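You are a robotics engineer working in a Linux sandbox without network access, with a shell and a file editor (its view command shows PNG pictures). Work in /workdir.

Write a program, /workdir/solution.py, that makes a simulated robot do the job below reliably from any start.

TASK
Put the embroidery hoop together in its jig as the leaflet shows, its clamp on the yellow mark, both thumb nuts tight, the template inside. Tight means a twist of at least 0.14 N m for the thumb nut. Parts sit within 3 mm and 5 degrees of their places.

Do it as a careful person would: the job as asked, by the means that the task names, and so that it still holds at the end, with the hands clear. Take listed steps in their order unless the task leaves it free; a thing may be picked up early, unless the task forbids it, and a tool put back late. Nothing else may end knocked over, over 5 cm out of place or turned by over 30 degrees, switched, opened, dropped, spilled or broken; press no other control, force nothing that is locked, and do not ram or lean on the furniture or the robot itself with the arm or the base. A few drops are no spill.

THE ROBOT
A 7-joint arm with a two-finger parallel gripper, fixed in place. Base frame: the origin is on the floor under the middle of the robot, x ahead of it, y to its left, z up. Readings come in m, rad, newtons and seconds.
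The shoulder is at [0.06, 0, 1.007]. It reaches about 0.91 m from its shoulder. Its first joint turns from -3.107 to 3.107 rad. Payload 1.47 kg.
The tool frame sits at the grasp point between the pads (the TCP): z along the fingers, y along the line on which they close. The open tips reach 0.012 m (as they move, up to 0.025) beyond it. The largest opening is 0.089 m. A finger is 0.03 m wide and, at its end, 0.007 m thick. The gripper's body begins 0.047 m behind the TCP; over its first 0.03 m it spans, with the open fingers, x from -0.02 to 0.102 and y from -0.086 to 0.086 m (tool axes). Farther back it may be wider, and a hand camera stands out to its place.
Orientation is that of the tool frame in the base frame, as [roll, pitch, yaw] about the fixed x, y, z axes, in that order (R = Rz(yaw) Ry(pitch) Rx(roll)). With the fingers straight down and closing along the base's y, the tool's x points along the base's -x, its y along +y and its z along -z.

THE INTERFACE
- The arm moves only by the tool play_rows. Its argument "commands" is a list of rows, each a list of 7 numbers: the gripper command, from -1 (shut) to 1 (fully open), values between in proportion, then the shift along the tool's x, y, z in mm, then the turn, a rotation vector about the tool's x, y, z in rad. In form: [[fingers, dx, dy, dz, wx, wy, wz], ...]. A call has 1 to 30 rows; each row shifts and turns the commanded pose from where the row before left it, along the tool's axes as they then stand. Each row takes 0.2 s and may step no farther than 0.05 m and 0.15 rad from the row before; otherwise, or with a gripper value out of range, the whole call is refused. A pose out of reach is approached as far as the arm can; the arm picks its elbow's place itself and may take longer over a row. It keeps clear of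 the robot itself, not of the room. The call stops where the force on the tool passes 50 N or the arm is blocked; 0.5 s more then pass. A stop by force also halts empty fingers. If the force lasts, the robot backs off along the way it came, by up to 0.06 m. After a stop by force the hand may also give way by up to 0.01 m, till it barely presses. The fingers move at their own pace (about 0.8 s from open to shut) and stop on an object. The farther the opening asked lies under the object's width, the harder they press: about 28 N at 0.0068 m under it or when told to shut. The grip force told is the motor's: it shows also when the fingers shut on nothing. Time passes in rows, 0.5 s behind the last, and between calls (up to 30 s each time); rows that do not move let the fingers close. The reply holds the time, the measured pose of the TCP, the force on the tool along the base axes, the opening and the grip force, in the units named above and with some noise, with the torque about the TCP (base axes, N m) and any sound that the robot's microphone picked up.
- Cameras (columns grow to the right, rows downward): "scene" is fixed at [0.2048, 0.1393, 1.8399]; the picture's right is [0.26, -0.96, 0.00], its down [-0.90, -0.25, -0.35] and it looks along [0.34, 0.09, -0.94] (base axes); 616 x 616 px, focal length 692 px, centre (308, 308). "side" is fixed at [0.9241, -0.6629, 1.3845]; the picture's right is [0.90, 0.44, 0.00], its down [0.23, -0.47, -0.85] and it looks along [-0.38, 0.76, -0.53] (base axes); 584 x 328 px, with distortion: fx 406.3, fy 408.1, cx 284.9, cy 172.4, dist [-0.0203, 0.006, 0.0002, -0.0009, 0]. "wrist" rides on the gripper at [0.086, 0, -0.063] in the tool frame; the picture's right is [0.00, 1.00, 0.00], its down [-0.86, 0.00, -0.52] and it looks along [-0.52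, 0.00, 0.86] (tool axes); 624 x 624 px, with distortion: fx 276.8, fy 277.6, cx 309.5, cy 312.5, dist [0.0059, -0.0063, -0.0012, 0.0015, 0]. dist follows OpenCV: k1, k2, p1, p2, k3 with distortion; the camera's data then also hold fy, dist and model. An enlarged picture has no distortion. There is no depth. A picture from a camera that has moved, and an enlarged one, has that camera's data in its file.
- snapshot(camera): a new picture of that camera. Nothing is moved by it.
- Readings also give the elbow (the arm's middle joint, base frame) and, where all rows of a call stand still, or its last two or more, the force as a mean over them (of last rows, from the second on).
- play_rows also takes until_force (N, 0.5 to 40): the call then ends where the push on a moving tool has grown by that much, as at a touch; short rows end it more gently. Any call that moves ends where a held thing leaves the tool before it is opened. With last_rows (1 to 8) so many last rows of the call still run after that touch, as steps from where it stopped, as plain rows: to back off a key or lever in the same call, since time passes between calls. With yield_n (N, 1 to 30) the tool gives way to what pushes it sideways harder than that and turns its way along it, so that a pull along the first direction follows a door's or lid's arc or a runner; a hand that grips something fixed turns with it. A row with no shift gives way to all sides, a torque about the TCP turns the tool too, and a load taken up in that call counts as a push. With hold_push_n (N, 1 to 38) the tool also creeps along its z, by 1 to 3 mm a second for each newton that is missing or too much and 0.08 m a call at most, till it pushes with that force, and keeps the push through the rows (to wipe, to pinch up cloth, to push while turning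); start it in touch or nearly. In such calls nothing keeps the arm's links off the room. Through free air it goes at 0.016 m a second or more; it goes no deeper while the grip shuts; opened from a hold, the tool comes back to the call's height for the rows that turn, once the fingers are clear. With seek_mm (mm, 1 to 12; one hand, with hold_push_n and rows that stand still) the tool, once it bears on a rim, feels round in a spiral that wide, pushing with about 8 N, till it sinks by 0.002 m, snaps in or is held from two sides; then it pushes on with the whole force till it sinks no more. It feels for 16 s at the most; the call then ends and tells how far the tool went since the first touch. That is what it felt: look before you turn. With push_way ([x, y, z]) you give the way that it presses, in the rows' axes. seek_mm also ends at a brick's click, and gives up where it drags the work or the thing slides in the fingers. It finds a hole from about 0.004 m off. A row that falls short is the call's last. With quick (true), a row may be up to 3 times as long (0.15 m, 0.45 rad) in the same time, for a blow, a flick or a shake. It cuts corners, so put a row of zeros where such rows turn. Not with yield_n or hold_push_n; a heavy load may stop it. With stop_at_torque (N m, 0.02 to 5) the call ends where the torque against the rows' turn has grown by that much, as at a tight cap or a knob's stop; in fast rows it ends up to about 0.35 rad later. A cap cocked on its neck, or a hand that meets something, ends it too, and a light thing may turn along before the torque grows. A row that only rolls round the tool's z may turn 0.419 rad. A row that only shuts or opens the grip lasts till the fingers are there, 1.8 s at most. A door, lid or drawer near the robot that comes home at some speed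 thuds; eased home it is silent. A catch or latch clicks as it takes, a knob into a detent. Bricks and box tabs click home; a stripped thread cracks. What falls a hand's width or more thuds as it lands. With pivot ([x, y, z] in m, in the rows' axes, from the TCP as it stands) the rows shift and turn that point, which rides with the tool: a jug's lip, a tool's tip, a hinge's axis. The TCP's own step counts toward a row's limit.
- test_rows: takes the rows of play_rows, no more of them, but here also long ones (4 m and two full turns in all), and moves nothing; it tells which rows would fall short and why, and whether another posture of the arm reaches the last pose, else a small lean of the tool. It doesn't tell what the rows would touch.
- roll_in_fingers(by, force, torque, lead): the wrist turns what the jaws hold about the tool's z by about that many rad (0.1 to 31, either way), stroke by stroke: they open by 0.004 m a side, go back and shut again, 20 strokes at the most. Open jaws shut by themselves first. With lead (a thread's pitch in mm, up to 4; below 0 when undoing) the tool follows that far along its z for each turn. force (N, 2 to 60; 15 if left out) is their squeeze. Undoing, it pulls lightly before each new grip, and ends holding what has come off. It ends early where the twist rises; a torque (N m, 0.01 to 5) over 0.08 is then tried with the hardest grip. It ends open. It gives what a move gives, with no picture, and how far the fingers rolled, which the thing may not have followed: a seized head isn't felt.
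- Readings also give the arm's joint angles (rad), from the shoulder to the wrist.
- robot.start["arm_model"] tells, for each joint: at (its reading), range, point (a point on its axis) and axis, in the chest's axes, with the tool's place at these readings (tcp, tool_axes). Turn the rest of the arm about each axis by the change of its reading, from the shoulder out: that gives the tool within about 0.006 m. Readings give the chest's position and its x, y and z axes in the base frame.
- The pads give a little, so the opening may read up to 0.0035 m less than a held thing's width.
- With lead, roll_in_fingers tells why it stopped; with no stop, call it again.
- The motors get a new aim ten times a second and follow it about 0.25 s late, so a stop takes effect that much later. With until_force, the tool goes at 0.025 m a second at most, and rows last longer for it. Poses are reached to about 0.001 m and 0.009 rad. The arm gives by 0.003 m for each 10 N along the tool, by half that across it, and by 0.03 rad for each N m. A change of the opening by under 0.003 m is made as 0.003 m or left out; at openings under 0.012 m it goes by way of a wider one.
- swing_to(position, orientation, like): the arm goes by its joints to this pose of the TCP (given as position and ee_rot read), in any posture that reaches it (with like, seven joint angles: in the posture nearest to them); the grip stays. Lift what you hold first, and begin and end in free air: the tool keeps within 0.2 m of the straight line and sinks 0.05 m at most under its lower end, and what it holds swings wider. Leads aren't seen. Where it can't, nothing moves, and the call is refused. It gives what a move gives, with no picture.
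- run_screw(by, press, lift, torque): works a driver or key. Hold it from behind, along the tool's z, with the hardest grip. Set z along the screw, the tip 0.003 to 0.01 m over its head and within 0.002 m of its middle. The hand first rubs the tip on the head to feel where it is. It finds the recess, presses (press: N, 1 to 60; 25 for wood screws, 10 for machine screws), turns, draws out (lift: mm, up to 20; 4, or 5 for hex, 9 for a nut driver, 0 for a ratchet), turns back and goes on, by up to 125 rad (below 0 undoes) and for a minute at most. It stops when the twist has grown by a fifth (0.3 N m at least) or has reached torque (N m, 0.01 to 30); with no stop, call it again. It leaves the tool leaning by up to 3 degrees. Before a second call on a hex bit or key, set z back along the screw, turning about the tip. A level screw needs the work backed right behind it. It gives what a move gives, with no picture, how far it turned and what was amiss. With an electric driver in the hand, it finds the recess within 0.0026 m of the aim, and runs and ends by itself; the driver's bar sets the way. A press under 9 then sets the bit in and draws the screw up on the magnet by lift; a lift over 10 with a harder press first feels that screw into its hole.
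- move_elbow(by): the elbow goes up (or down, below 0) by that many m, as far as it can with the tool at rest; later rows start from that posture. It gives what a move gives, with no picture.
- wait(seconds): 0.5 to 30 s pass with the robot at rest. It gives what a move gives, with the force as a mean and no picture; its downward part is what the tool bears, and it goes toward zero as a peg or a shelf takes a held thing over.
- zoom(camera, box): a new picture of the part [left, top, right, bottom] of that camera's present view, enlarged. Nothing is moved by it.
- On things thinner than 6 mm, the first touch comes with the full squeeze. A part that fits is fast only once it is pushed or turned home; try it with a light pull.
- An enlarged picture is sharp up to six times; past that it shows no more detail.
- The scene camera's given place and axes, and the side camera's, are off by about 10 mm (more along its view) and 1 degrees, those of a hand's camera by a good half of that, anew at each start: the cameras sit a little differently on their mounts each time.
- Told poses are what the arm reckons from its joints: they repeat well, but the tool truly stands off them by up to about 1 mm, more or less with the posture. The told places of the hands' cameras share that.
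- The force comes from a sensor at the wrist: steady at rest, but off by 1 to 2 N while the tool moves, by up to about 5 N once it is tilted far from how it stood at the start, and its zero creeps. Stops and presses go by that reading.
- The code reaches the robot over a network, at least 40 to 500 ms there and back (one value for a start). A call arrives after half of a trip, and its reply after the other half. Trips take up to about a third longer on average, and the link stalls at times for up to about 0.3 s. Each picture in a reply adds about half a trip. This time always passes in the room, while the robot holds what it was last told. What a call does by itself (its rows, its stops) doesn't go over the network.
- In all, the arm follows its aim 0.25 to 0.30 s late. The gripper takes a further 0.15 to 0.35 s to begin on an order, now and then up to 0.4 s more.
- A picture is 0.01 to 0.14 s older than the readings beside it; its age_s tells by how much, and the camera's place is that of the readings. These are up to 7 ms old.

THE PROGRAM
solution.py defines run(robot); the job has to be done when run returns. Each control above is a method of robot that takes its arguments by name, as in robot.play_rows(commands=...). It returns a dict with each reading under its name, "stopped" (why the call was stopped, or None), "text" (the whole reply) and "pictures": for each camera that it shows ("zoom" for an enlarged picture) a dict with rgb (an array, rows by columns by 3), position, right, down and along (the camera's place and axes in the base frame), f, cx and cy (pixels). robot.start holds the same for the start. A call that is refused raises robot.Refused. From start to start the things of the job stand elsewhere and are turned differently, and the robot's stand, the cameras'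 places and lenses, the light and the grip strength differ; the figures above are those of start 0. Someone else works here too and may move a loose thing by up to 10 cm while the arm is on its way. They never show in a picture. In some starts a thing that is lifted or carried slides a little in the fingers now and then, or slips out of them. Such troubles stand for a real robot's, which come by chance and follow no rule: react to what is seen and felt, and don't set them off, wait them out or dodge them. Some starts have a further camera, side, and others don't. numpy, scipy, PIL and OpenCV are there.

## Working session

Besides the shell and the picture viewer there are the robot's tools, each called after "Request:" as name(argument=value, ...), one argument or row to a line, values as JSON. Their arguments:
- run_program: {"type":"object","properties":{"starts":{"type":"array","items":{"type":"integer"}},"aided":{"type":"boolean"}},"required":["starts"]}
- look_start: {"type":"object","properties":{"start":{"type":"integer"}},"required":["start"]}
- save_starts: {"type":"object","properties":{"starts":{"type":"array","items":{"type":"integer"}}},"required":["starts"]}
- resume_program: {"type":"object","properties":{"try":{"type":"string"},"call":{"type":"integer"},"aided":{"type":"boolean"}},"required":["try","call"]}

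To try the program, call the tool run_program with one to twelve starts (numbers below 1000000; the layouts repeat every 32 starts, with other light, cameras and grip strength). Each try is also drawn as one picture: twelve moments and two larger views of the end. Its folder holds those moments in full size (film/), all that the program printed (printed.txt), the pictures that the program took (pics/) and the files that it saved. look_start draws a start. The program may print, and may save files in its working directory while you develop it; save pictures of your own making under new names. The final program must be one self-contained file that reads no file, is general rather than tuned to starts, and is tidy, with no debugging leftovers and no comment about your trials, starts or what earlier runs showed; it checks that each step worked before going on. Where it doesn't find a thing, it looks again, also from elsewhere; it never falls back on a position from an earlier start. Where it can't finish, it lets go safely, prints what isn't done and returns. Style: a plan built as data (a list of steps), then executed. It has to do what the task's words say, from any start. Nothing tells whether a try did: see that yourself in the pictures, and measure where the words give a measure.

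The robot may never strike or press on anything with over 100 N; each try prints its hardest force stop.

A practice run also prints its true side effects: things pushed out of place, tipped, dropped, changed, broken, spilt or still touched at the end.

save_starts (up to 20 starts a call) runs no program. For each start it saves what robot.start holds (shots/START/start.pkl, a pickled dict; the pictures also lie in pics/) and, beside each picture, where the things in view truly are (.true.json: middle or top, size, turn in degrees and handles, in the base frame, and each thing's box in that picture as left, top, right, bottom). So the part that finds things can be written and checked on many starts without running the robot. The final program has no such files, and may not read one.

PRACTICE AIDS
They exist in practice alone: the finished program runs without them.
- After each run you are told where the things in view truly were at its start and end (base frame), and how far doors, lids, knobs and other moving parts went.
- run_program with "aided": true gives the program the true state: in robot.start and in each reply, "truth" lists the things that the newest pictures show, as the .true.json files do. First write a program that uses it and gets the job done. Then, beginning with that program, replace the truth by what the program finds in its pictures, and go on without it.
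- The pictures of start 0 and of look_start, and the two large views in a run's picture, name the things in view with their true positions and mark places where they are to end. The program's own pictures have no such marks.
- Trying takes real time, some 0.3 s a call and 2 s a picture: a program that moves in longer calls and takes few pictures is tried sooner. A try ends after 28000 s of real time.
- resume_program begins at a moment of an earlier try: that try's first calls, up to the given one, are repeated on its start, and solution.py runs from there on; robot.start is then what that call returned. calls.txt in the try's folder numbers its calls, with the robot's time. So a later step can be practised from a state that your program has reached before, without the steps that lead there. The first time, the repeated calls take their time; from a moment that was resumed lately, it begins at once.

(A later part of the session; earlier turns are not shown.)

```bash
cd /workdir && cat src/c_parts.py src/d_vision.py
```

```text
# ---------------------------------------------------------------- the hand (tool frame)

FULL_OPENING = 0.0888
FINGER_HALF = 15.5 * MM


def tip_reach(opening):
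    """How far the finger tips stand beyond the TCP."""
    return float(np.interp(opening, [0, 0.008, 0.022, 0.045, 0.067, 0.089],
                           [0.0240, 0.0244, 0.0250, 0.0231, 0.0192, 0.0120]))


def hand_solids(opening):
    """What the hand hides from its camera."""
    tip, half = tip_reach(opening) / MM, opening / 2 / MM
    solids = [Box((-40, 24), (-50, 50), (-110, -44), drawn=False)]
    for s in (1, -1):
        solids += [Box((-16, 16), (s * (half - 0.6), s * (half + 8)), (tip - 60, tip + 0.6), drawn=False),
                   Box((-16, 16), (s * half, s * (half + 14)), (tip - 60, tip - 15), drawn=False),
                   Box((-19, 21), (s * (half + 1), s * (half + 24)), (-90, tip - 35), drawn=False),
                   Box((-19, 21), (s * (half + 1), s * 85), (-90, tip - 48), drawn=False)]
    return solids


def pad_outlines(opening):
    """The lower and the far edge of both pads of the wide open hand."""
    half = opening / 2 / MM
    return [Trace(line, pitch=0.7, face=(0, -s, 0)) for s in (1, -1)
            for line in ([(-11.5, s * half, 10.5), (11.5, s * half, 10.5)],
                         [(-14.3, s * half, 7.5), (-14.3, s * half, -20)])]


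def finger_points(opening):
    tip, half = tip_reach(opening), opening / 2
    rows = [(0, 0), (0, 0.0035), (0, 0.007), (0.009, 0), (0.009, 0.007), (0.017, 0.013), (0.035, 0.02)]
    return np.array([(x, s * (half + out), tip - back) for x in np.linspace(-FINGER_HALF, FINGER_HALF, 7)
                     for s in (1, -1) for back, out in rows])


BODY_POINTS = np.array([(x, y, z) for z in (-0.047, -0.08) for x in (-0.04, 0.0, 0.04) for y in (-0.086, 0, 0.086)]
                       + [(x, y, z) for z in (-0.047, -0.08) for x in (0.075, 0.105) for y in (-0.03, 0.03)]
                       + [(0.08 * np.cos(a), 0.08 * np.sin(a), z) for z in (-0.14, -0.2, -0.26)
                          for a in np.arange(8) * np.pi / 4])


# ---------------------------------------------------------------- the parts (sizes in mm)
# The jig's frame lies in the middle of its top, x along it and the yellow mark at -y.
# A part's frame lies in its underside.

BOARD_Z = -16 * MM
TABLE_Z = -22 * MM
REST_Z = -1.2 * MM
EAR_TOP = 17.3
ARM_THICKNESS = 2.9
STUD_X = 74.0
STUD_TOP = 29.4
NUT_HEIGHT = 15.6
CORNERS = list(itertools.product((1, -1), (1, -1)))

JIG = ([Box((-160, 160), (-95, 95), (-16, 0), drawn=False),
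        Box((-34, 34), (-99, -95), (-13.5, 0), drawn=False),
        rectangle((-34, 34), (-93.1, -66), 0.1, pitch=3)]
       + [Box((s * 122.2, s * 137.8), (-11.8, 11.8), (0, EAR_TOP)) for s in (1, -1)]
       + [peg(s * 52.6, t * 52.6, 0, 9.35, 5, 2.35, 1.93, count=12) for s, t in CORNERS]
       + [peg(s * 92, t * 21.9, 0, 17.35, 5, 2.35, 1.93, count=12) for s, t in CORNERS])
MARK = [Box((-42, 42), (-108, -60), (-16, 1), drawn=False)]
BOARD = [Box((-360, 360), (-268, 332), (-22, -16), drawn=False), Box((-900, 900), (-310, 500), (-60, -22), drawn=False)]
LEAFLET = [Box((-215, 215), (130 + 0.35 * h, 330), (h - 16, h + 14), drawn=False) for h in range(0, 270, 30)]
BESIDE_BOARD = [Box((-900, -412), (-310, -80), (-22, 75), drawn=False),
                Box((-900, -423), (-80, 500), (-22, 56), drawn=False),
                Box((540, 900), (-310, 500), (-22, 250), drawn=False)]


def pinch(x, y, tip_z, closing, width, lean=0.0):
    """The tool's pose that takes a part at (x, y), closing along the given heading and
    leaning about that line, with the lowest corner of the tips at tip_z (all in mm)."""
    along = np.array([np.cos(closing), np.sin(closing), 0.0])
    axes = pose(turn=np.c_[np.cross(along, -UP), along, -UP]) @ pose(turn=(0, lean, 0))
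    middle = np.array([x, y, tip_z]) * MM + UP * (FINGER_HALF - 0.001) * abs(np.sin(lean))
    return shift(*middle) @ axes @ shift(z=-tip_reach(width * MM))


class Grasp:
    def __init__(self, x, y, tip_z, closing, width, lean=0.0, cost=0.0, play=11.0):
        self.pose = pinch(x, y, tip_z, closing, width, lean)
        self.width = width * MM
        self.opening = (width + play) * MM
        self.lean = lean
        self.cost = cost + 4 * abs(lean)


def wall_grasps(radius, width, tip_z, angles, lean=0.0, cost=lambda a: 0.0):
    """Grasps across a ring's wall; a leaning finger is slid along so that it bears about the chosen point."""
    slide = np.sin(lean) * 12.0
    return [Grasp(radius * np.cos(a) - s * slide * np.sin(a), radius * np.sin(a) + s * slide * np.cos(a),
                  tip_z, a + (s < 0) * np.pi, width, lean, cost(a), play=13.0)
            for a in np.radians(angles) for s in (1, -1)]


def round_grasps(tip_z, width):
    return [Grasp(0, 0, tip_z, a, width, play=14.0) for a in np.radians(np.arange(0, 360, 15))]


class Part:
    """period: the turn after which it looks the same (0 if round); face: the height of its
    broad top (mm); colour: the name of its colour; extent: its x and y range and height (mm)."""

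    def __init__(self, name, solids, period, face, colour, extent, grasps):
        self.name, self.solids, self.period = name, solids, period
        self.face, self.colour, self.grasps = face * MM, colour, grasps
        x, y, height = extent
        self.height = height * MM
        self.good = 0.7
        self.corners = np.array(list(itertools.product(x, y, (0, height)))) * MM
        self.middle = self.corners.mean(0)
        self.radius = max(np.abs(x).max(), np.abs(y).max()) * MM
        eye = np.array([0.0, 0.0, 1.0])
        self.points = np.concatenate([s.edges(eye)[0] for s in solids if s.drawn])[::3]


OUTER = Part(
    "outer ring",
    [Lathe(0, 0, [(60.7, 0.4), (68.55, 0.4), (68.55, 10.8), (60.7, 10.8)], count=90)]
    + [Box((s * 2.2, s * 13.8), (-82.6, -67.5), (0.4, 10.8), pitch=1.5) for s in (1, -1)]
    + [Box((-26, 26), (-80, -72), (1, 9), drawn=False)],
    period=2 * np.pi, face=10.8, colour="pale", extent=((-69, 69), (-83, 69), 11),
    grasps=wall_grasps(63.6, 9.5, 1.5, [-10, 0, 10, 20, 160, 170, 180, 190]) + wall_grasps(70.6, 23.5, 1.5, [-90]))

INNER = Part(
    "inner ring",
    [Lathe(0, 0, [(52.9, 0), (58.85, 0), (60, 1.4), (60, EAR_TOP), (52.9, EAR_TOP)], count=90)]
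    + [solid for s in (1, -1) for solid in (
        Box((s * 57, s * 99.8), (-15.8, 15.8), (11.6, EAR_TOP), pitch=2),
        peg(s * STUD_X, 0, EAR_TOP, STUD_TOP, 2.4, 2.1, 0.9, count=12),
        peg(s * 92, 0, EAR_TOP, 22.9, 2.5, 3.3, 1.0, count=12))],
    period=np.pi, face=EAR_TOP, colour="green", extent=((-100, 100), (-60, 60), STUD_TOP),
    grasps=[grasp for lean in (0, 0.15, 0.3, 0.45, 0.6, 0.75, -0.15, -0.3)
            for grasp in wall_grasps(55.5, 8.5, 6.0, range(-140, -39, 10), lean, lambda a: 0.5 * np.cos(a) ** 2)])

ARM = Part(
    "hoop arm",
    [Box((-11, 77), (-16, 16), (0, ARM_THICKNESS), drawn=False),
     Box((74.2, 77), (-16, 16), (0, 15.6), drawn=False),
     Trace([(x, y, ARM_THICKNESS) for x, y in ((74, 16.05), (-11, 16.05), (-11, -16.05), (74, -16.05))], pitch=1.5),
     Trace([(-11, 16, 0.25), (-11, -16, 0.25)], pitch=1.5, face=(-1, 0, 0)),
     rectangle((74.2, 77), (-16, 16), 15.6),
     circle(0, 0, ARM_THICKNESS, 3.0, 24), circle(18, 0, ARM_THICKNESS, 3.0, 24)],
    period=2 * np.pi, face=ARM_THICKNESS, colour="pale", extent=((-11, 77), (-16, 16), 16),
    grasps=[Grasp(42, 0, -5.0 - 7 * abs(lean), s * np.pi / 2, 32, lean, cost=1.0 * (s < 0), play=10.0)
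            for s in (1, -1) for lean in (0, 0.1, -0.1, 0.2, -0.2, 0.3, -0.3)]
    + [Grasp(75.5, 0, 4.5, closing, 3, lean, cost=6.0, play=14.0)
       for closing in (0, np.pi) for lean in (0, 0.15, -0.15, 0.3, -0.3)])

NUT = Part(
    "thumb nut", [peg(0, 0, 0, NUT_HEIGHT, 11, 3.3, 1.95, count=48)],
    period=0, face=NUT_HEIGHT - 3, colour="brass", extent=((-11, 11), (-11, 11), NUT_HEIGHT),
    grasps=round_grasps(4.8, 22))

TEMPLATE = Part(
    "template",
    [Lathe(0, 0, [(0, 0), (52, 0), (52, 2.4), (0, 2.4)], drawn=False), circle(0, 0, 2.4, 52, 96),
     peg(0, 0, 2.4, 28.2, 8, 1.0, 1.0)],
    period=0, face=2.4, colour="pale", extent=((-52, 52), (-52, 52), 28.2),
    grasps=round_grasps(8.0, 16))


# ---------------------------------------------------------------- seeing

def camera_pose(picture):
    u, _, vt = np.linalg.svd(np.c_[picture["right"], picture["down"], picture["along"]])
    return pose(picture["position"], u @ vt)


class View:
    """An undistorted picture and its camera's pose; a wrist picture also knows the tool and the hand."""

    def __init__(self, picture, camera, tool=None, opening=None):
        self.rgb, self.f = np.ascontiguousarray(picture["rgb"]), float(picture["f"])
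        self.centre = np.array([picture["cx"], picture["cy"]], float) - 0.5
        if picture.get("dist") is not None:
            lens = np.array([[self.f, 0, self.centre[0]], [0, picture["fy"], self.centre[1]], [0, 0, 1]])
            ideal = np.array([[self.f, 0, self.centre[0]], [0, self.f, self.centre[1]], [0, 0, 1]])
            self.rgb = cv2.undistort(self.rgb, lens, np.array(picture["dist"], float), None, ideal)
        self.size = np.array(self.rgb.shape[1::-1])
        self.smooth = cv2.GaussianBlur(self.rgb.astype(np.float32), (0, 0), 0.8)
        self.camera, self.tool, self.opening = camera, tool, opening
        self.hand = [] if tool is None else [(hand_solids(opening), tool)]
        self.tensors = {}

    @property
    def eye(self):
        return self.camera[:3, 3]

    def project(self, points):
        local = apply(inv(self.camera), points)
        depth = np.maximum(local[:, 2], 1e-4)
        return local[:, :2] / depth[:, None] * self.f + self.centre, depth

    def shows(self, points, others=(), hand=True):
        pixels, _ = self.project(points)
        seen = ((pixels > 5) & (pixels < self.size - 6)).all(1)
        seen[seen] = ~hidden(points[seen], self.eye, list(others) + (self.hand if hand else []))
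        return seen

    def meets(self, point, height):
        """Where the line of sight through a point crosses a level."""
        way = point - self.eye
        return self.eye + way * (height - self.eye[2]) / way[2]

    def tensor(self, blur):
        """Products of the colour gradients, spread over so many pixels."""
        blur = max(1, int(round(blur)))
        if blur not in self.tensors:
            gx, gy = (cv2.Sobel(self.smooth, cv2.CV_32F, *d, scale=1 / 8) for d in ((1, 0), (0, 1)))
            parts = np.dstack([(gx * gx).sum(2), (gx * gy).sum(2), (gy * gy).sum(2)])
            parts /= (parts[..., :1] + parts[..., 2:] + 40.0)
            self.tensors[blur] = cv2.GaussianBlur(parts, (0, 0), 0.5 * blur)
        return self.tensors[blur]


class Edges:
    """The edges of a body that a view should show, and how they move in it."""

    def __init__(self, view, solids, T, others=(), hand=True):
        drawn = [s for s in solids if s.drawn]
        eye = apply(inv(T), view.eye)
        points, tangents, outline, front = (np.concatenate(v) for v in zip(*(s.edges(eye) for s in drawn)))
        world = apply(T, points)
        front[front] = view.shows(world[front], [(solids, T), *others], hand)
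        self.view, self.points = view, world[front]
        self.outline = outline[front] & ~hidden(self.points, 2 * self.points - view.eye, [(drawn, T)])
        self.pixels, depth = view.project(self.points)
        self.along = unit(view.project(apply(T, points[front] + 1e-4 * tangents[front]))[0] - self.pixels)
        self.across = np.c_[-self.along[:, 1], self.along[:, 0]]
        self.pixel_size = depth / view.f
        self.gain = np.c_[self.across, -(self.across * (self.pixels - view.centre)).sum(1) / view.f]

    def measure(self, reach):
        """Offsets (m) to the edges found within reach, and how clear these are (0 to 1)."""
        if not len(self.points):
            return np.zeros(0), np.zeros(0)
        span = int(max(2, reach / np.median(self.pixel_size))) + 1
        steps = np.arange(-span - 1, span + 2)
        profile = 0
        for side in (-1, 0, 1):
            at = (self.pixels + side * self.along)[:, None] + steps[None, :, None] * self.across[:, None]
            at = at.astype(np.float32)
            profile = profile + cv2.remap(self.view.smooth, at[..., 0], at[..., 1], cv2.INTER_LINEAR,
                                          borderMode=cv2.BORDER_REPLICATE) / 3
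        slope = np.linalg.norm(profile[:, 2:] - profile[:, :-2], axis=2) / 2
        peaks = (slope[:, 1:-1] >= slope[:, 2:]) & (slope[:, 1:-1] > slope[:, :-2]) & (slope[:, 1:-1] > 2.0)
        merit = peaks * np.minimum(slope[:, 1:-1], 12 + 0.1 * slope[:, 1:-1]) * np.exp(-1.1 * (steps[2:-2] / span) ** 2)
        rows, best = np.arange(len(merit)), merit.argmax(1) + 1
        a, b, c = (slope[rows, best + k] for k in (-1, 0, 1))
        offset = steps[1:-1][best] + np.clip(0.5 * (a - c) / np.minimum(a - 2 * b + c, -1e-6), -0.5, 0.5)
        return offset * self.pixel_size, np.where(merit.max(1) > 0, np.clip(b / 9, 0, 1), 0)

    def weighted(self, reach):
        offset, clear = self.measure(reach)
        scale = np.maximum(reach / 3.5, 0.4 * self.pixel_size)
        return offset, clear * np.where(self.outline, 1.0, 0.6) / (1 + (offset / scale) ** 2) / (0.3 * MM) ** 2

    def by_body(self, pivot):
        gain = self.gain @ self.view.camera[:3, :3].T
        return np.c_[gain, np.cross(self.points - pivot, gain)]

    def by_camera(self):
        return -np.c_[self.gain, np.cross(apply(inv(self.view.camera), self.points), self.gain)]


def nudged(T, step, pivot):
    return shift(*(pivot + step[:3])) @ pose(turn=step[3:]) @ shift(*-pivot) @ T


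def region(shifts, turns, frame=np.eye(4)):
    """The half axes of a region of poses: shifts along and turns about the axes of a frame."""
    return np.diag(np.r_[shifts, turns]) @ np.kron(np.eye(2), frame[:3, :3].T)


def search(view, solids, T, spans, others=(), pivot=(0, 0, 0)):
    """The pose in a region round T whose outline lies best on the view's edges, from coarse to fine."""
    edges = Edges(view, solids, T, others)
    keep = np.flatnonzero(edges.outline)[::1 + edges.outline.sum() // 200]
    if len(keep) < 10:
        return T
    centre = apply(T, pivot)
    arms, across = edges.points[keep] - centre, edges.across[keep]
    form = np.c_[across[:, 0] ** 2 - 0.3, 2 * across[:, 0] * across[:, 1], across[:, 1] ** 2 - 0.3]
    motion = np.sqrt(np.mean((edges.by_body(centre)[keep] @ spans.T) ** 2, axis=0).sum()) / np.median(edges.pixel_size)
    random, best = np.random.default_rng(0), np.zeros((1, 6))
    for share in (1.0, 0.45, 0.2, 0.09):
        steps = best[random.integers(len(best), size=1500)] + share * random.uniform(-1, 1, (1500, 6)) @ spans
        moved = arms @ Rotation.from_rotvec(-steps[:, 3:]).as_matrix() + (centre + steps[:, :3])[:, None]
        u, v = np.clip(np.rint(view.project(moved.reshape(-1, 3))[0]), 0, view.size - 1).astype(int).T
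        tensor = view.tensor(min(12, 0.25 * share * motion))
        scores = (tensor[v, u].reshape(len(steps), -1, 3) * form).sum((1, 2))
        best = steps[np.argsort(-scores)[:25]]
    return nudged(T, best[0], centre)


def fit(views, solids, T, sigma, reach=2 * MM, others=(), prior=None, pivot=(0, 0, 0)):
    """Moves a body until its edges lie on those of the views. sigma says how far it may be
    from the prior pose: level shift, height, tilt, turn. Returns the pose and its match (0 to 1)."""
    prior = T if prior is None else prior
    stiffness = np.diag(1 / np.array(sigma, float)[[0, 0, 1, 2, 2, 3]] ** 2)
    while True:
        for _ in range(2):
            centre = apply(T, pivot)
            normal = stiffness.copy()
            right = stiffness @ np.r_[apply(prior, pivot) - centre, rotvec(prior @ inv(T))]
            for view in views:
                edges = Edges(view, solids, T, others)
                offset, weight = edges.weighted(reach)
                J = edges.by_body(centre)
                normal += J.T @ (J * weight[:, None])
                right += J.T @ (weight * offset)
            T = nudged(T, np.linalg.solve(normal, right), centre)
        if reach < 0.5 * MM:
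            return T, match(views, solids, T, others)
        reach *= 0.6


def match(views, solids, T, others=()):
    """The share of a body's outline that the views show where it should be."""
    hits = []
    for view in views:
        edges = Edges(view, solids, T, others)
        offset, clear = edges.measure(0.6 * MM)
        near = np.abs(offset) < np.maximum(0.3 * MM, 0.8 * edges.pixel_size)
        hits.append((near * np.minimum(clear * 2.5, 1))[edges.outline])
    hits = np.concatenate(hits)
    return float(hits.sum() / max(len(hits), 20))


def likeliest(fits, margin=0.04):
    """The best of some fits; a later one has to be better by the margin."""
    best = fits[0]
    for found in fits[1:]:
        best = found if found[1] > best[1] + margin else best
    return best


def refine_mount(views, jig, mount):
    """Fits the wrist camera's mount and the jig's pose together, to the jig and to the open pads."""
    for reach in np.repeat([3.0, 2.0, 1.2, 0.8, 0.5], 2) * MM:
        normal = np.diag(np.r_[np.full(6, 1e2), np.full(3, 1e4), np.full(3, 1e3)])
        normal[3, 3] = normal[4, 4] = 1 / 0.0005 ** 2
        right = -normal[:, 3:5] @ rotvec(jig @ inv(level(jig)))[:2]
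        for view in views:
            on_jig = Edges(view, JIG, jig)
            on_pads = Edges(view, pad_outlines(view.opening), view.tool, hand=False)
            for edges, by_jig, share in ((on_jig, on_jig.by_body(jig[:3, 3]), 1.0),
                                         (on_pads, np.zeros((len(on_pads.points), 6)), 2.0)):
                offset, weight = edges.weighted(reach)
                J = np.c_[by_jig, edges.by_camera()]
                normal += share * J.T @ (J * weight[:, None])
                right += share * J.T @ (weight * offset)
        step = np.linalg.solve(normal, right)
        jig, mount = nudged(jig, step[:6], jig[:3, 3]), mount @ pose(step[6:9], step[9:])
        for view in views:
            view.camera = view.tool @ mount
    return jig, mount


def first_mount(views, sightings, mount):
    """The mount under which the jig's poses, as each view saw it, agree best."""
    relative = [inv(view.camera) @ T for view, T in zip(views, sightings)]

    def misfit(x):
        jig, camera = level(sightings[0]) @ pose(x[:3], (0, 0, x[3])), mount @ pose(x[4:7], x[7:])
        errors = [inv(jig) @ view.tool @ camera @ seen for view, seen in zip(views, relative)]
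        return np.concatenate([np.r_[e[:3, 3] / MM, rotvec(e) / 0.006] for e in errors] + [x[4:7] / 0.01, x[7:] / 0.012])

    x = least_squares(misfit, np.zeros(10), x_scale=0.01, loss="soft_l1").x
    return level(sightings[0]) @ pose(x[:3], (0, 0, x[3])), mount @ pose(x[4:7], x[7:])


CELL = 2.5 * MM
BOARD_COLOUR = np.array([150.0, 128.0, 90.0])


def from_above(view, frame, xs, ys, height, others=()):
    """The picture laid onto a level of a frame, the points of that grid and which of them it shows."""
    grid = np.stack(np.meshgrid(np.arange(*xs, CELL), np.arange(*ys, CELL), [height]), -1)[:, :, 0]
    points = apply(frame, grid.reshape(-1, 3))
    pixels = np.clip(view.project(points)[0], -9, 9999).reshape(*grid.shape[:2], 2).astype(np.float32)
    image = cv2.remap(view.smooth, pixels[..., 0], pixels[..., 1], cv2.INTER_LINEAR)
    return image, grid, view.shows(points, others).reshape(grid.shape[:2])


def colour_map(image, name):
    r, g, b = np.moveaxis(image, -1, 0)
    warmth = ((r + g) / 2 - b) / ((r + g) / 2 + b + 10)
    if name == "green":
        value = ((g - r) / (g + r + 10) - 0.06) / 0.12
    elif name == "brass":
        value = np.minimum((warmth - 0.32) / 0.14, (g / (r + 1) - 0.45) / 0.1)
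    else:
        value = np.minimum(np.minimum((0.135 - warmth) / 0.07, (b - 50) / 25), (0.16 - np.abs(g - r) / (g + r + 10)) / 0.08)
    return np.clip(value, 0, 1).astype(np.float32)


def white_balance(view, jig):
    """Gains that give the board its usual colour, or None if too little of it shows."""
    image, _, seen = from_above(view, jig, (-0.35, 0.35), (-0.26, 0.12), BOARD_Z, [(JIG, jig)])
    if seen.sum() < 3000:
        return None
    gains = BOARD_COLOUR / np.median(image[seen], axis=0)
    return (gains * np.clip(gains[1], 0.6, 1.7) / gains[1]).astype(np.float32)


def spot_jig(view, height):
    """Finds the jig by its yellow mark and its pins. Returns the pose and its match."""
    frame = shift(z=height)
    image, grid, seen = from_above(view, frame, (-0.1, 1.1), (-0.9, 0.9), 0.0)
    yellow = (colour_map(image, "brass") > 0.5) & (image[..., 1] > 0.7 * image[..., 0]) & seen
    labels, count = ndimage.label(ndimage.binary_opening(ndimage.binary_closing(yellow, iterations=1), iterations=2))
    best = (None, 0.0)
    for label in range(1, count + 1):
        patch = grid[labels == label][:, :2].astype(np.float32)
        (x, y), (a, b), angle = cv2.minAreaRect(patch)
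        if not (0.05 < max(a, b) < 0.085 and 0.018 < min(a, b) < 0.055):
            continue
        mark = np.array([0, -0.083, 0])
        for flip, lift in itertools.product((0, np.pi), (0.0, 0.01, -0.01)):
            T = (shift(*view.meets(np.array([x, y, height]), height + lift))
                 @ spin(np.radians(angle) + (b > a) * np.pi / 2 + flip) @ shift(*-mark))
            T = search(view, JIG, T, region((0.009, 0.009, 0), (0, 0, 0.1)), pivot=mark)
            found = fit([view], JIG, T, (0.01, 0.01, 0.015, 0.05), reach=4 * MM)
            best = max(best, found, key=lambda f: f[1])
    return best


def stencil(part, angle):
    """A mask that is positive on a part's top, negative around it, and sums to zero."""
    n = int(part.radius / CELL) + 6
    line = np.arange(-n, n + 1) * CELL
    grid = np.stack(np.meshgrid(line, line, [part.face - MM]), -1).reshape(-1, 3)
    gap = gaps(grid, [([s for s in part.solids if s.drawn or part in (ARM, TEMPLATE)], spin(angle))])
    inside = np.clip(0.5 - gap / CELL, 0, 1)
    around = (gap > 3 * MM) & (gap < 12 * MM)
    return (inside / inside.sum() - around / around.sum()).reshape(2 * n + 1, -1).astype(np.float32)


STENCILS = {}


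def spot(view, part, jig, gains, floor, others=()):
    """Places on the work top where something of the part's colour and shape lies: (score, pose)."""
    image, grid, seen = from_above(view, jig, (-0.46, 0.52), (-0.35, 0.25), floor + part.face, others)
    colour = np.where(seen, colour_map(image * gains, part.colour) - 0.5, 0).astype(np.float32)
    angles = np.arange(0, part.period, np.pi / 36) if part.period else np.zeros(1)
    if part not in STENCILS:
        STENCILS[part] = [stencil(part, a) for a in angles]
    scores = np.array([cv2.filter2D(colour, -1, k, borderType=cv2.BORDER_CONSTANT) for k in STENCILS[part]])
    found = []
    while len(found) < 4:
        k, row, column = np.unravel_index(scores.argmax(), scores.shape)
        if scores[k, row, column] < 0.3:
            break
        T = shift(*grid[row, column, :2], floor) @ spin(angles[k])
        found.append((float(scores[k, row, column]), jig @ T))
        for j, a in enumerate(angles):
            middles = grid[..., :2] + apply(spin(a), part.middle)[:2]
            scores[j][np.linalg.norm(middles - apply(T, part.middle)[:2], axis=2) < max(0.018, 0.45 * part.radius)] = 0
    return found
```

```bash
cd /workdir && cat src/e_arm.py src/g_plan.py
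```

```text
# ---------------------------------------------------------------- moving

class Trouble(Exception):
    """A step didn't go as it should."""


class Dropped(Trouble):
    """The part left the fingers."""


def reading_pose(reply):
    return pose(reply["position"], Rotation.from_euler("xyz", reply["ee_rot"]).as_matrix())


def between(A, B, share, turn=0.0):
    """A pose on the way from A to B that makes the given turn about the vertical."""
    rest = rotvec(inv(A) @ spin(-turn) @ B)
    axes = spin(turn * share) @ A @ pose(turn=rest * share)
    return pose(A[:3, 3] + share * (B[:3, 3] - A[:3, 3]), axes[:3, :3])


def downward(position, direction, lean=0.0):
    """The tool pointing down with its x (the camera's side) along a heading; a positive lean tips it toward its x."""
    return shift(*position) @ spin(direction) @ pose(turn=(np.pi, 0, 0)) @ pose(turn=(0, lean, 0))


class Kinematics:
    """Tells whether, and with which joint angles, the arm reaches a pose with its elbow up."""

    def __init__(self, start):
        model = start["arm_model"]
        chest = pose(start["chest position"], np.array(start["chest axes"], float).T)
        self.at, self.range = np.array(model["at"]), np.array(model["range"])
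        self.points = apply(chest, model["point"])
        self.axes = unit(np.array(model["axis"]) @ chest[:3, :3].T)
        self.tool = chest @ pose(model["tcp"], Rotation.from_matrix(np.array(model["tool_axes"]).T).as_matrix())
        self.shoulder = self.points[1]

    def forward(self, q):
        T, axes, points = np.eye(4), np.empty((7, 3)), np.empty((7, 3))
        for k, turn in enumerate(Rotation.from_rotvec(self.axes * (q - self.at)[:, None]).as_matrix()):
            axes[k], points[k] = T[:3, :3] @ self.axes[k], apply(T, self.points[k])
            T = T @ pose(self.points[k] - turn @ self.points[k], turn)
        T = T @ self.tool
        return T, np.r_[np.cross(axes, T[:3, 3] - points).T, axes.T]

    def bearing(self, T):
        return float(np.arctan2(*(T[:3, 3] - self.shoulder)[1::-1]))

    def roll(self, T):
        """About the last joint's angle: zero with the camera on the far side."""
        return wrap(self.bearing(T) - heading(T))

    def turn(self, A, B):
        """The turn about the vertical from A to B that keeps the last joint off its limit."""
        return wrap(self.bearing(B) - self.bearing(A)) - (self.roll(B) - self.roll(A))

    def solve(self, goal, spare=0.6):
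        """Joint angles for a pose, or None; spare is the least angle of the elbow joint."""
        q = np.array([self.bearing(goal), 0.5, 0.0, 1.6, 0.0, 1.0, self.roll(goal)])
        free = [0, 1, 3, 4, 5, 6]
        for _ in range(25):
            T, J = self.forward(q)
            error = np.r_[goal[:3, 3] - T[:3, 3], rotvec(goal @ inv(T))]
            if np.abs(error).max() < 2e-4:
                q[6] = wrap(q[6])
                return q if (np.abs(q - self.range.mean(1)) < np.ptp(self.range) / 2).all() and q[3] >= spare else None
            J = J[:, free]
            step = np.linalg.solve(J.T @ J + 1e-5 * np.eye(6), J.T @ error)
            q[free] += step * min(1.0, 0.5 / np.abs(step).max())
            q[3] = max(q[3], spare - 0.05)
        return None

    def within_reach(self, T):
        """The pose, drawn toward the shoulder as far as needed."""
        inward = unit((self.shoulder - T[:3, 3]) * [1, 1, 0])
        for distance in np.r_[0, 0.003 * 1.5 ** np.arange(12)]:
            drawn = shift(*inward * distance) @ T
            if self.solve(drawn) is not None:
                return drawn
        return T


class Arm:
    """The robot's controls, with the commanded pose kept track of."""

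    def __init__(self, robot):
        self.robot, self.reply = robot, robot.start
        self.kinematics = Kinematics(robot.start)
        self.aim = self.pose
        self.fingers = 1.0
        self.holding = False
        self.told_mount = inv(self.pose) @ camera_pose(robot.start["pictures"]["wrist"])
        self.mount = self.told_mount
        self.lens = robot.start["pictures"]["wrist"]

    @property
    def pose(self):
        return reading_pose(self.reply)

    @property
    def opening(self):
        return self.reply["width"]

    def call(self, control, **arguments):
        try:
            self.reply = getattr(self.robot, control)(**arguments)
        except self.robot.Refused as refusal:
            raise Trouble(f"{control} was refused: {refusal}") from refusal
        return self.reply["stopped"]

    def play(self, poses, **options):
        """Goes through the poses, a row each. Returns why it stopped early, or None."""
        for first in range(0, len(poses), 30):
            batch = poses[first:first + 30]
            steps = [inv(a) @ b for a, b in zip([self.aim] + batch, batch)]
            rows = [[self.fingers, *(s[:3, 3] / MM).tolist(), *rotvec(s).tolist()] for s in steps]
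            stopped = self.call("play_rows", commands=rows, **options)
            start, self.aim = self.aim, batch[-1]
            if stopped:
                way = unit(self.aim[:3, 3] - start[:3, 3])
                straight = apart(start, self.aim)[1] < 0.005
                on_line = pose(start[:3, 3] + way * (way @ (self.pose[:3, 3] - start[:3, 3])), start[:3, :3])
                self.aim = on_line if straight and apart(on_line, self.pose)[0] < 2 * MM else self.pose
                if self.holding and ("left" in stopped or "slipped" in stopped):
                    raise Dropped(stopped)
                return stopped
        return None

    def line(self, goal, turn=0.0, step=0.03, swivel=0.14):
        """Poses that lead to the goal, starting and ending gently."""
        distance = norm(goal[:3, 3] - self.aim[:3, 3])
        angle = abs(turn) + apart(spin(turn) @ self.aim, goal)[1]
        n = max(1, int(np.ceil(max(distance / step, angle / swivel))))
        speeds = np.r_[0.4, np.ones(n), 0.4] if n > 1 else np.ones(1)
        return [between(self.aim, goal, share, turn) for share in np.cumsum(speeds) / speeds.sum()]

    def move(self, goal, turn=0.0, step=0.03):
        stopped = self.play(self.line(goal, turn, step))
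        if stopped:
            raise Trouble(stopped)

    def feel(self, goal, force, step=0.004):
        """Moves toward the goal until it meets something. Tells whether it did."""
        return self.play(self.line(goal, step=step), until_force=force) is not None

    def settle(self, goal, point=(0, 0, 0), tolerance=0.45 * MM):
        """Moves to the goal and corrects until a point of the tool is there by the readings."""
        self.move(goal, step=0.012)
        for _ in range(4):
            error = apply(goal, point) - apply(self.pose, point)
            turn = rotvec(goal @ inv(self.pose))
            if norm(error[:2]) < tolerance and abs(error[2]) < 2 * tolerance and norm(turn) < 0.008:
                break
            self.move(nudged(self.aim, 0.7 * np.r_[error, turn * (norm(turn) > 0.004)], apply(self.aim, point)))
            self.aim = goal

    def swing(self, goal):
        """Goes by the joints to a pose, with the elbow up."""
        q = self.kinematics.solve(goal)
        stopped = self.call("swing_to", position=goal[:3, 3].tolist(), like=q.tolist(),
                            orientation=Rotation.from_matrix(goal[:3, :3]).as_euler("xyz").tolist())
        self.aim = self.pose if stopped else goal
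        if stopped:
            raise Trouble(stopped)

    def open_to(self, opening):
        self.holding = False
        self.fingers = float(np.clip((opening - 0.0447) / 0.0441, -1, 1))
        self.play([self.aim])
        if abs(self.opening - opening) > 0.003:
            self.play([self.aim] * 3)

    def shut(self):
        self.fingers = -1.0
        self.play([self.aim])
        self.play([self.aim] * 2)

    def wrist_view(self, picture):
        tool = pose(self.pose[:3, 3], (camera_pose(picture) @ inv(self.told_mount))[:3, :3])
        return View(picture, tool @ self.mount, tool, self.opening)

    def rest(self):
        self.call("wait", seconds=0.5)

    def snapshot(self):
        return self.wrist_view(self.robot.snapshot(camera="wrist")["pictures"]["wrist"])

    def zoom(self, points, margin=0.006):
        """An enlarged wrist picture of the points."""
        local = apply(inv(self.pose @ self.mount), points)
        depth = np.maximum(local[:, 2:], 0.02)
        size = self.lens["rgb"].shape[0]
        pixels = np.clip(local[:, :2] / depth * self.lens["f"] + [self.lens["cx"], self.lens["cy"]], 0, [size, 0.85 * size])
        half = np.clip(np.ptp(pixels, axis=0).max() / 2 + margin * self.lens["f"] / np.median(depth), size / 12, size / 2 - 1)
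        middle = np.clip((pixels.min(0) + pixels.max(0)) / 2, half, size - half)
        box = [int(v) for v in (*(middle - half), *(middle + half))]
        return self.wrist_view(self.robot.zoom(camera="wrist", box=box)["pictures"]["zoom"])


class Step:
    """One part to put in. seat: its place in the jig's frame; on: the part that it fits into (None: the jig);
    entry: how far above the seat it first meets that; free: how far above the seat it is let go (both mm)."""

    def __init__(self, words, part, seat, on, entry, free=0.0, finish=None):
        self.words, self.part, self.seat, self.on, self.finish = words, part, seat, on, finish
        self.entry, self.free = entry * MM, free * MM


class Assembly(Workplace):

    def seats(self, step):
        turns = np.arange(0, 6.2, step.part.period or np.pi / 6)
        return [self.jig @ step.seat @ spin(turn) for turn in turns]

    def true_seat(self, step, views):
        """The step's seat, by where the views show the thing that the part fits into."""
        base = next((t for t in self.placed if t.part is step.on), None)
        others = [b for b in self.bodies(base) if base is not None or b[0] is not JIG] + [self.held.body]
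        solids, T = (JIG, self.jig) if base is None else base.body
        found, quality = fit(views, solids, T, (1 * MM, 0.05 * MM, 0.0005, 0.005), 2 * MM, others)
        print("base", round(quality, 2), show(inv(T) @ found))  # DEV
        draw("base", views, [(solids, found), self.held.body], [b for b in others if b[0] is not self.held.part.solids])  # DEV
        if quality < 0.35:
            raise Trouble("the jig isn't as it was left")
        return pose(found[:3, 3], self.jig[:3, :3]) @ step.seat if step.on is OUTER else found @ step.seat

    def put_in(self, step, planned):
        """Carries the held part over its seat and lowers it."""
        arm, part = self.arm, step.part
        turn = inv(self.jig @ step.seat @ shift(z=step.free)) @ planned
        hover = shift(z=step.entry - step.free + 0.016)
        self.travel(hover @ planned @ inv(self.grip))
        for dx, dy in ((0, 0), (0, 0), (0.7, 0), (-0.7, 0), (0, 0.7), (0, -0.7)):
            views = self.pictures_of(np.r_[apply(arm.pose @ self.grip, part.corners), apply(planned, part.corners)])
            self.measure_grip(views)
            planned = self.true_seat(step, views) @ shift(z=step.free) @ turn
            goal = planned @ shift(dx * MM, dy * MM) @ inv(self.grip)
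            arm.settle(shift(z=step.entry - step.free + 0.003) @ goal, self.grip[:3, 3])
            print("above", show(inv(planned) @ arm.pose @ self.grip))  # DEV
            arm.feel(shift(z=-1.5 * MM if not step.free else 0) @ goal, 4, step=1.2 * MM)
            height = (inv(planned) @ arm.pose @ self.grip)[2, 3]
            print("lowered", show(inv(planned) @ arm.pose @ self.grip), arm.reply["stopped"], arm.reply["contact_force"], arm.reply["moment"])  # DEV
            if height < 1.5 * MM or step.finish:
                self.held.pose = arm.pose @ self.grip
                return
            arm.move(hover @ goal, step=0.008)
        raise Trouble(f"the {part.name} doesn't go in")

    def let_go(self):
        thing, self.held = self.held, None
        self.arm.open_to(self.arm.opening + 0.009)
        self.arm.move(self.arm.aim @ shift(z=-0.02), step=0.008)
        self.arm.move(self.raised(self.arm.aim))
        return thing

    def screw_down(self, step):
        arm, thing = self.arm, self.held
        seat = self.jig @ step.seat
        arm.rest()
        self.measure_grip(self.pictures_of(apply(thing.pose, NUT.corners)))
        self.held, arm.holding = None, False
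        for k in range(8):
            arm.call("roll_in_fingers", by=6.3 if k < 2 else 19, force=15, torque=0.2, lead=0.8)
            text = arm.reply["text"]
            print("rolled", show(inv(seat) @ arm.pose), arm.reply["joint angles"], {k: v for k, v in arm.reply.items() if k not in ("text", "pictures", "joint angles", "elbow") and "chest" not in k})
            views = self.pictures_of(apply(thing.pose, NUT.corners))
            T = slide(views[0], NUT.solids, shift(z=-0.001) @ thing.pose, 0.002, 0)
            thing.pose, q = fit(views, NUT.solids, shift(z=-0.0008 * (1 if k < 2 else 3)) @ thing.pose, (0.3 * MM, 3 * MM, 0.02, 1e-4), 2.5 * MM, self.bodies())
            print("nut", round(q, 2), show(inv(seat) @ thing.pose))
            draw("nut", views, [thing.body], self.bodies())
            if "tight" in text or "twist" in text and "0.2" in text and k > 3:
                break
        arm.aim = arm.pose
        arm.fingers = (arm.opening - 0.0447) / 0.0441
        arm.move(arm.aim @ shift(z=-0.02), step=0.008)

    def check(self, step, thing):
        """Measures a part in the jig. Returns its pose relative to its seat."""
        seat, part = self.jig @ step.seat, step.part
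        self.arm.open_to(FULL_OPENING)
        point = apply(step.seat, part.middle * [1, 1, 0])
        views = [self.look_at(point, direction, 0.07) for direction in (0.4, 2.7)]
        thing.pose, quality = fit(views, part.solids, seat, (3 * MM, 3 * MM, 0.05, 0.05 if part.period else 1e-4), 4 * MM, self.bodies(thing))
        print("check", part.name, round(quality, 2), show(inv(seat) @ thing.pose))  # DEV
        draw("check", views, [thing.body], self.bodies(thing))  # DEV
        thing.pose = seat @ level(inv(seat) @ thing.pose)
        thing.pose[2, 3] = seat[2, 3]

    def do(self, step, wanted):
        if not any(t.part is step.part for t in self.loose):
            self.survey(wanted)
        thing = next(t for t in self.loose if t.part is step.part)
        seat = self.pick(thing, [shift(z=step.free) @ S for S in self.seats(step)])
        self.put_in(step, seat)
        if step.finish:
            step.finish(self, step)
        else:
            self.let_go()
        self.placed.append(thing)
        self.check(step, thing)


def plan():
    on_ear = [spin(turn) @ shift(STUD_X * MM, 0, EAR_TOP * MM) for turn in (0, np.pi)]
    on_arm = [seat @ shift(z=ARM_THICKNESS * MM) for seat in on_ear]
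    return [
        Step("the outer ring in the jig, its clamp on the yellow mark", OUTER, shift(), None, entry=10),
        Step("the inner ring in the outer ring", INNER, shift(), OUTER, entry=11, free=6.5),
        Step("the right arm on its ear", ARM, on_ear[0], INNER, entry=12),
        Step("the left arm on its ear", ARM, on_ear[1], INNER, entry=12),
        Step("the right thumb nut, tight", NUT, on_arm[0], INNER, entry=9.5, finish=Assembly.screw_down),
        Step("the left thumb nut, tight", NUT, on_arm[1], INNER, entry=9.5, finish=Assembly.screw_down),
        Step("the template inside the hoop", TEMPLATE, shift(), INNER, entry=17.5),
    ]


def run(robot):
    job, steps = Assembly(robot), plan()
    job.find_jig()
    job.calibrate()
    for k, step in enumerate(steps):
        print("==", step.words)
        job.do(step, [s.part for s in steps[k:]])
```

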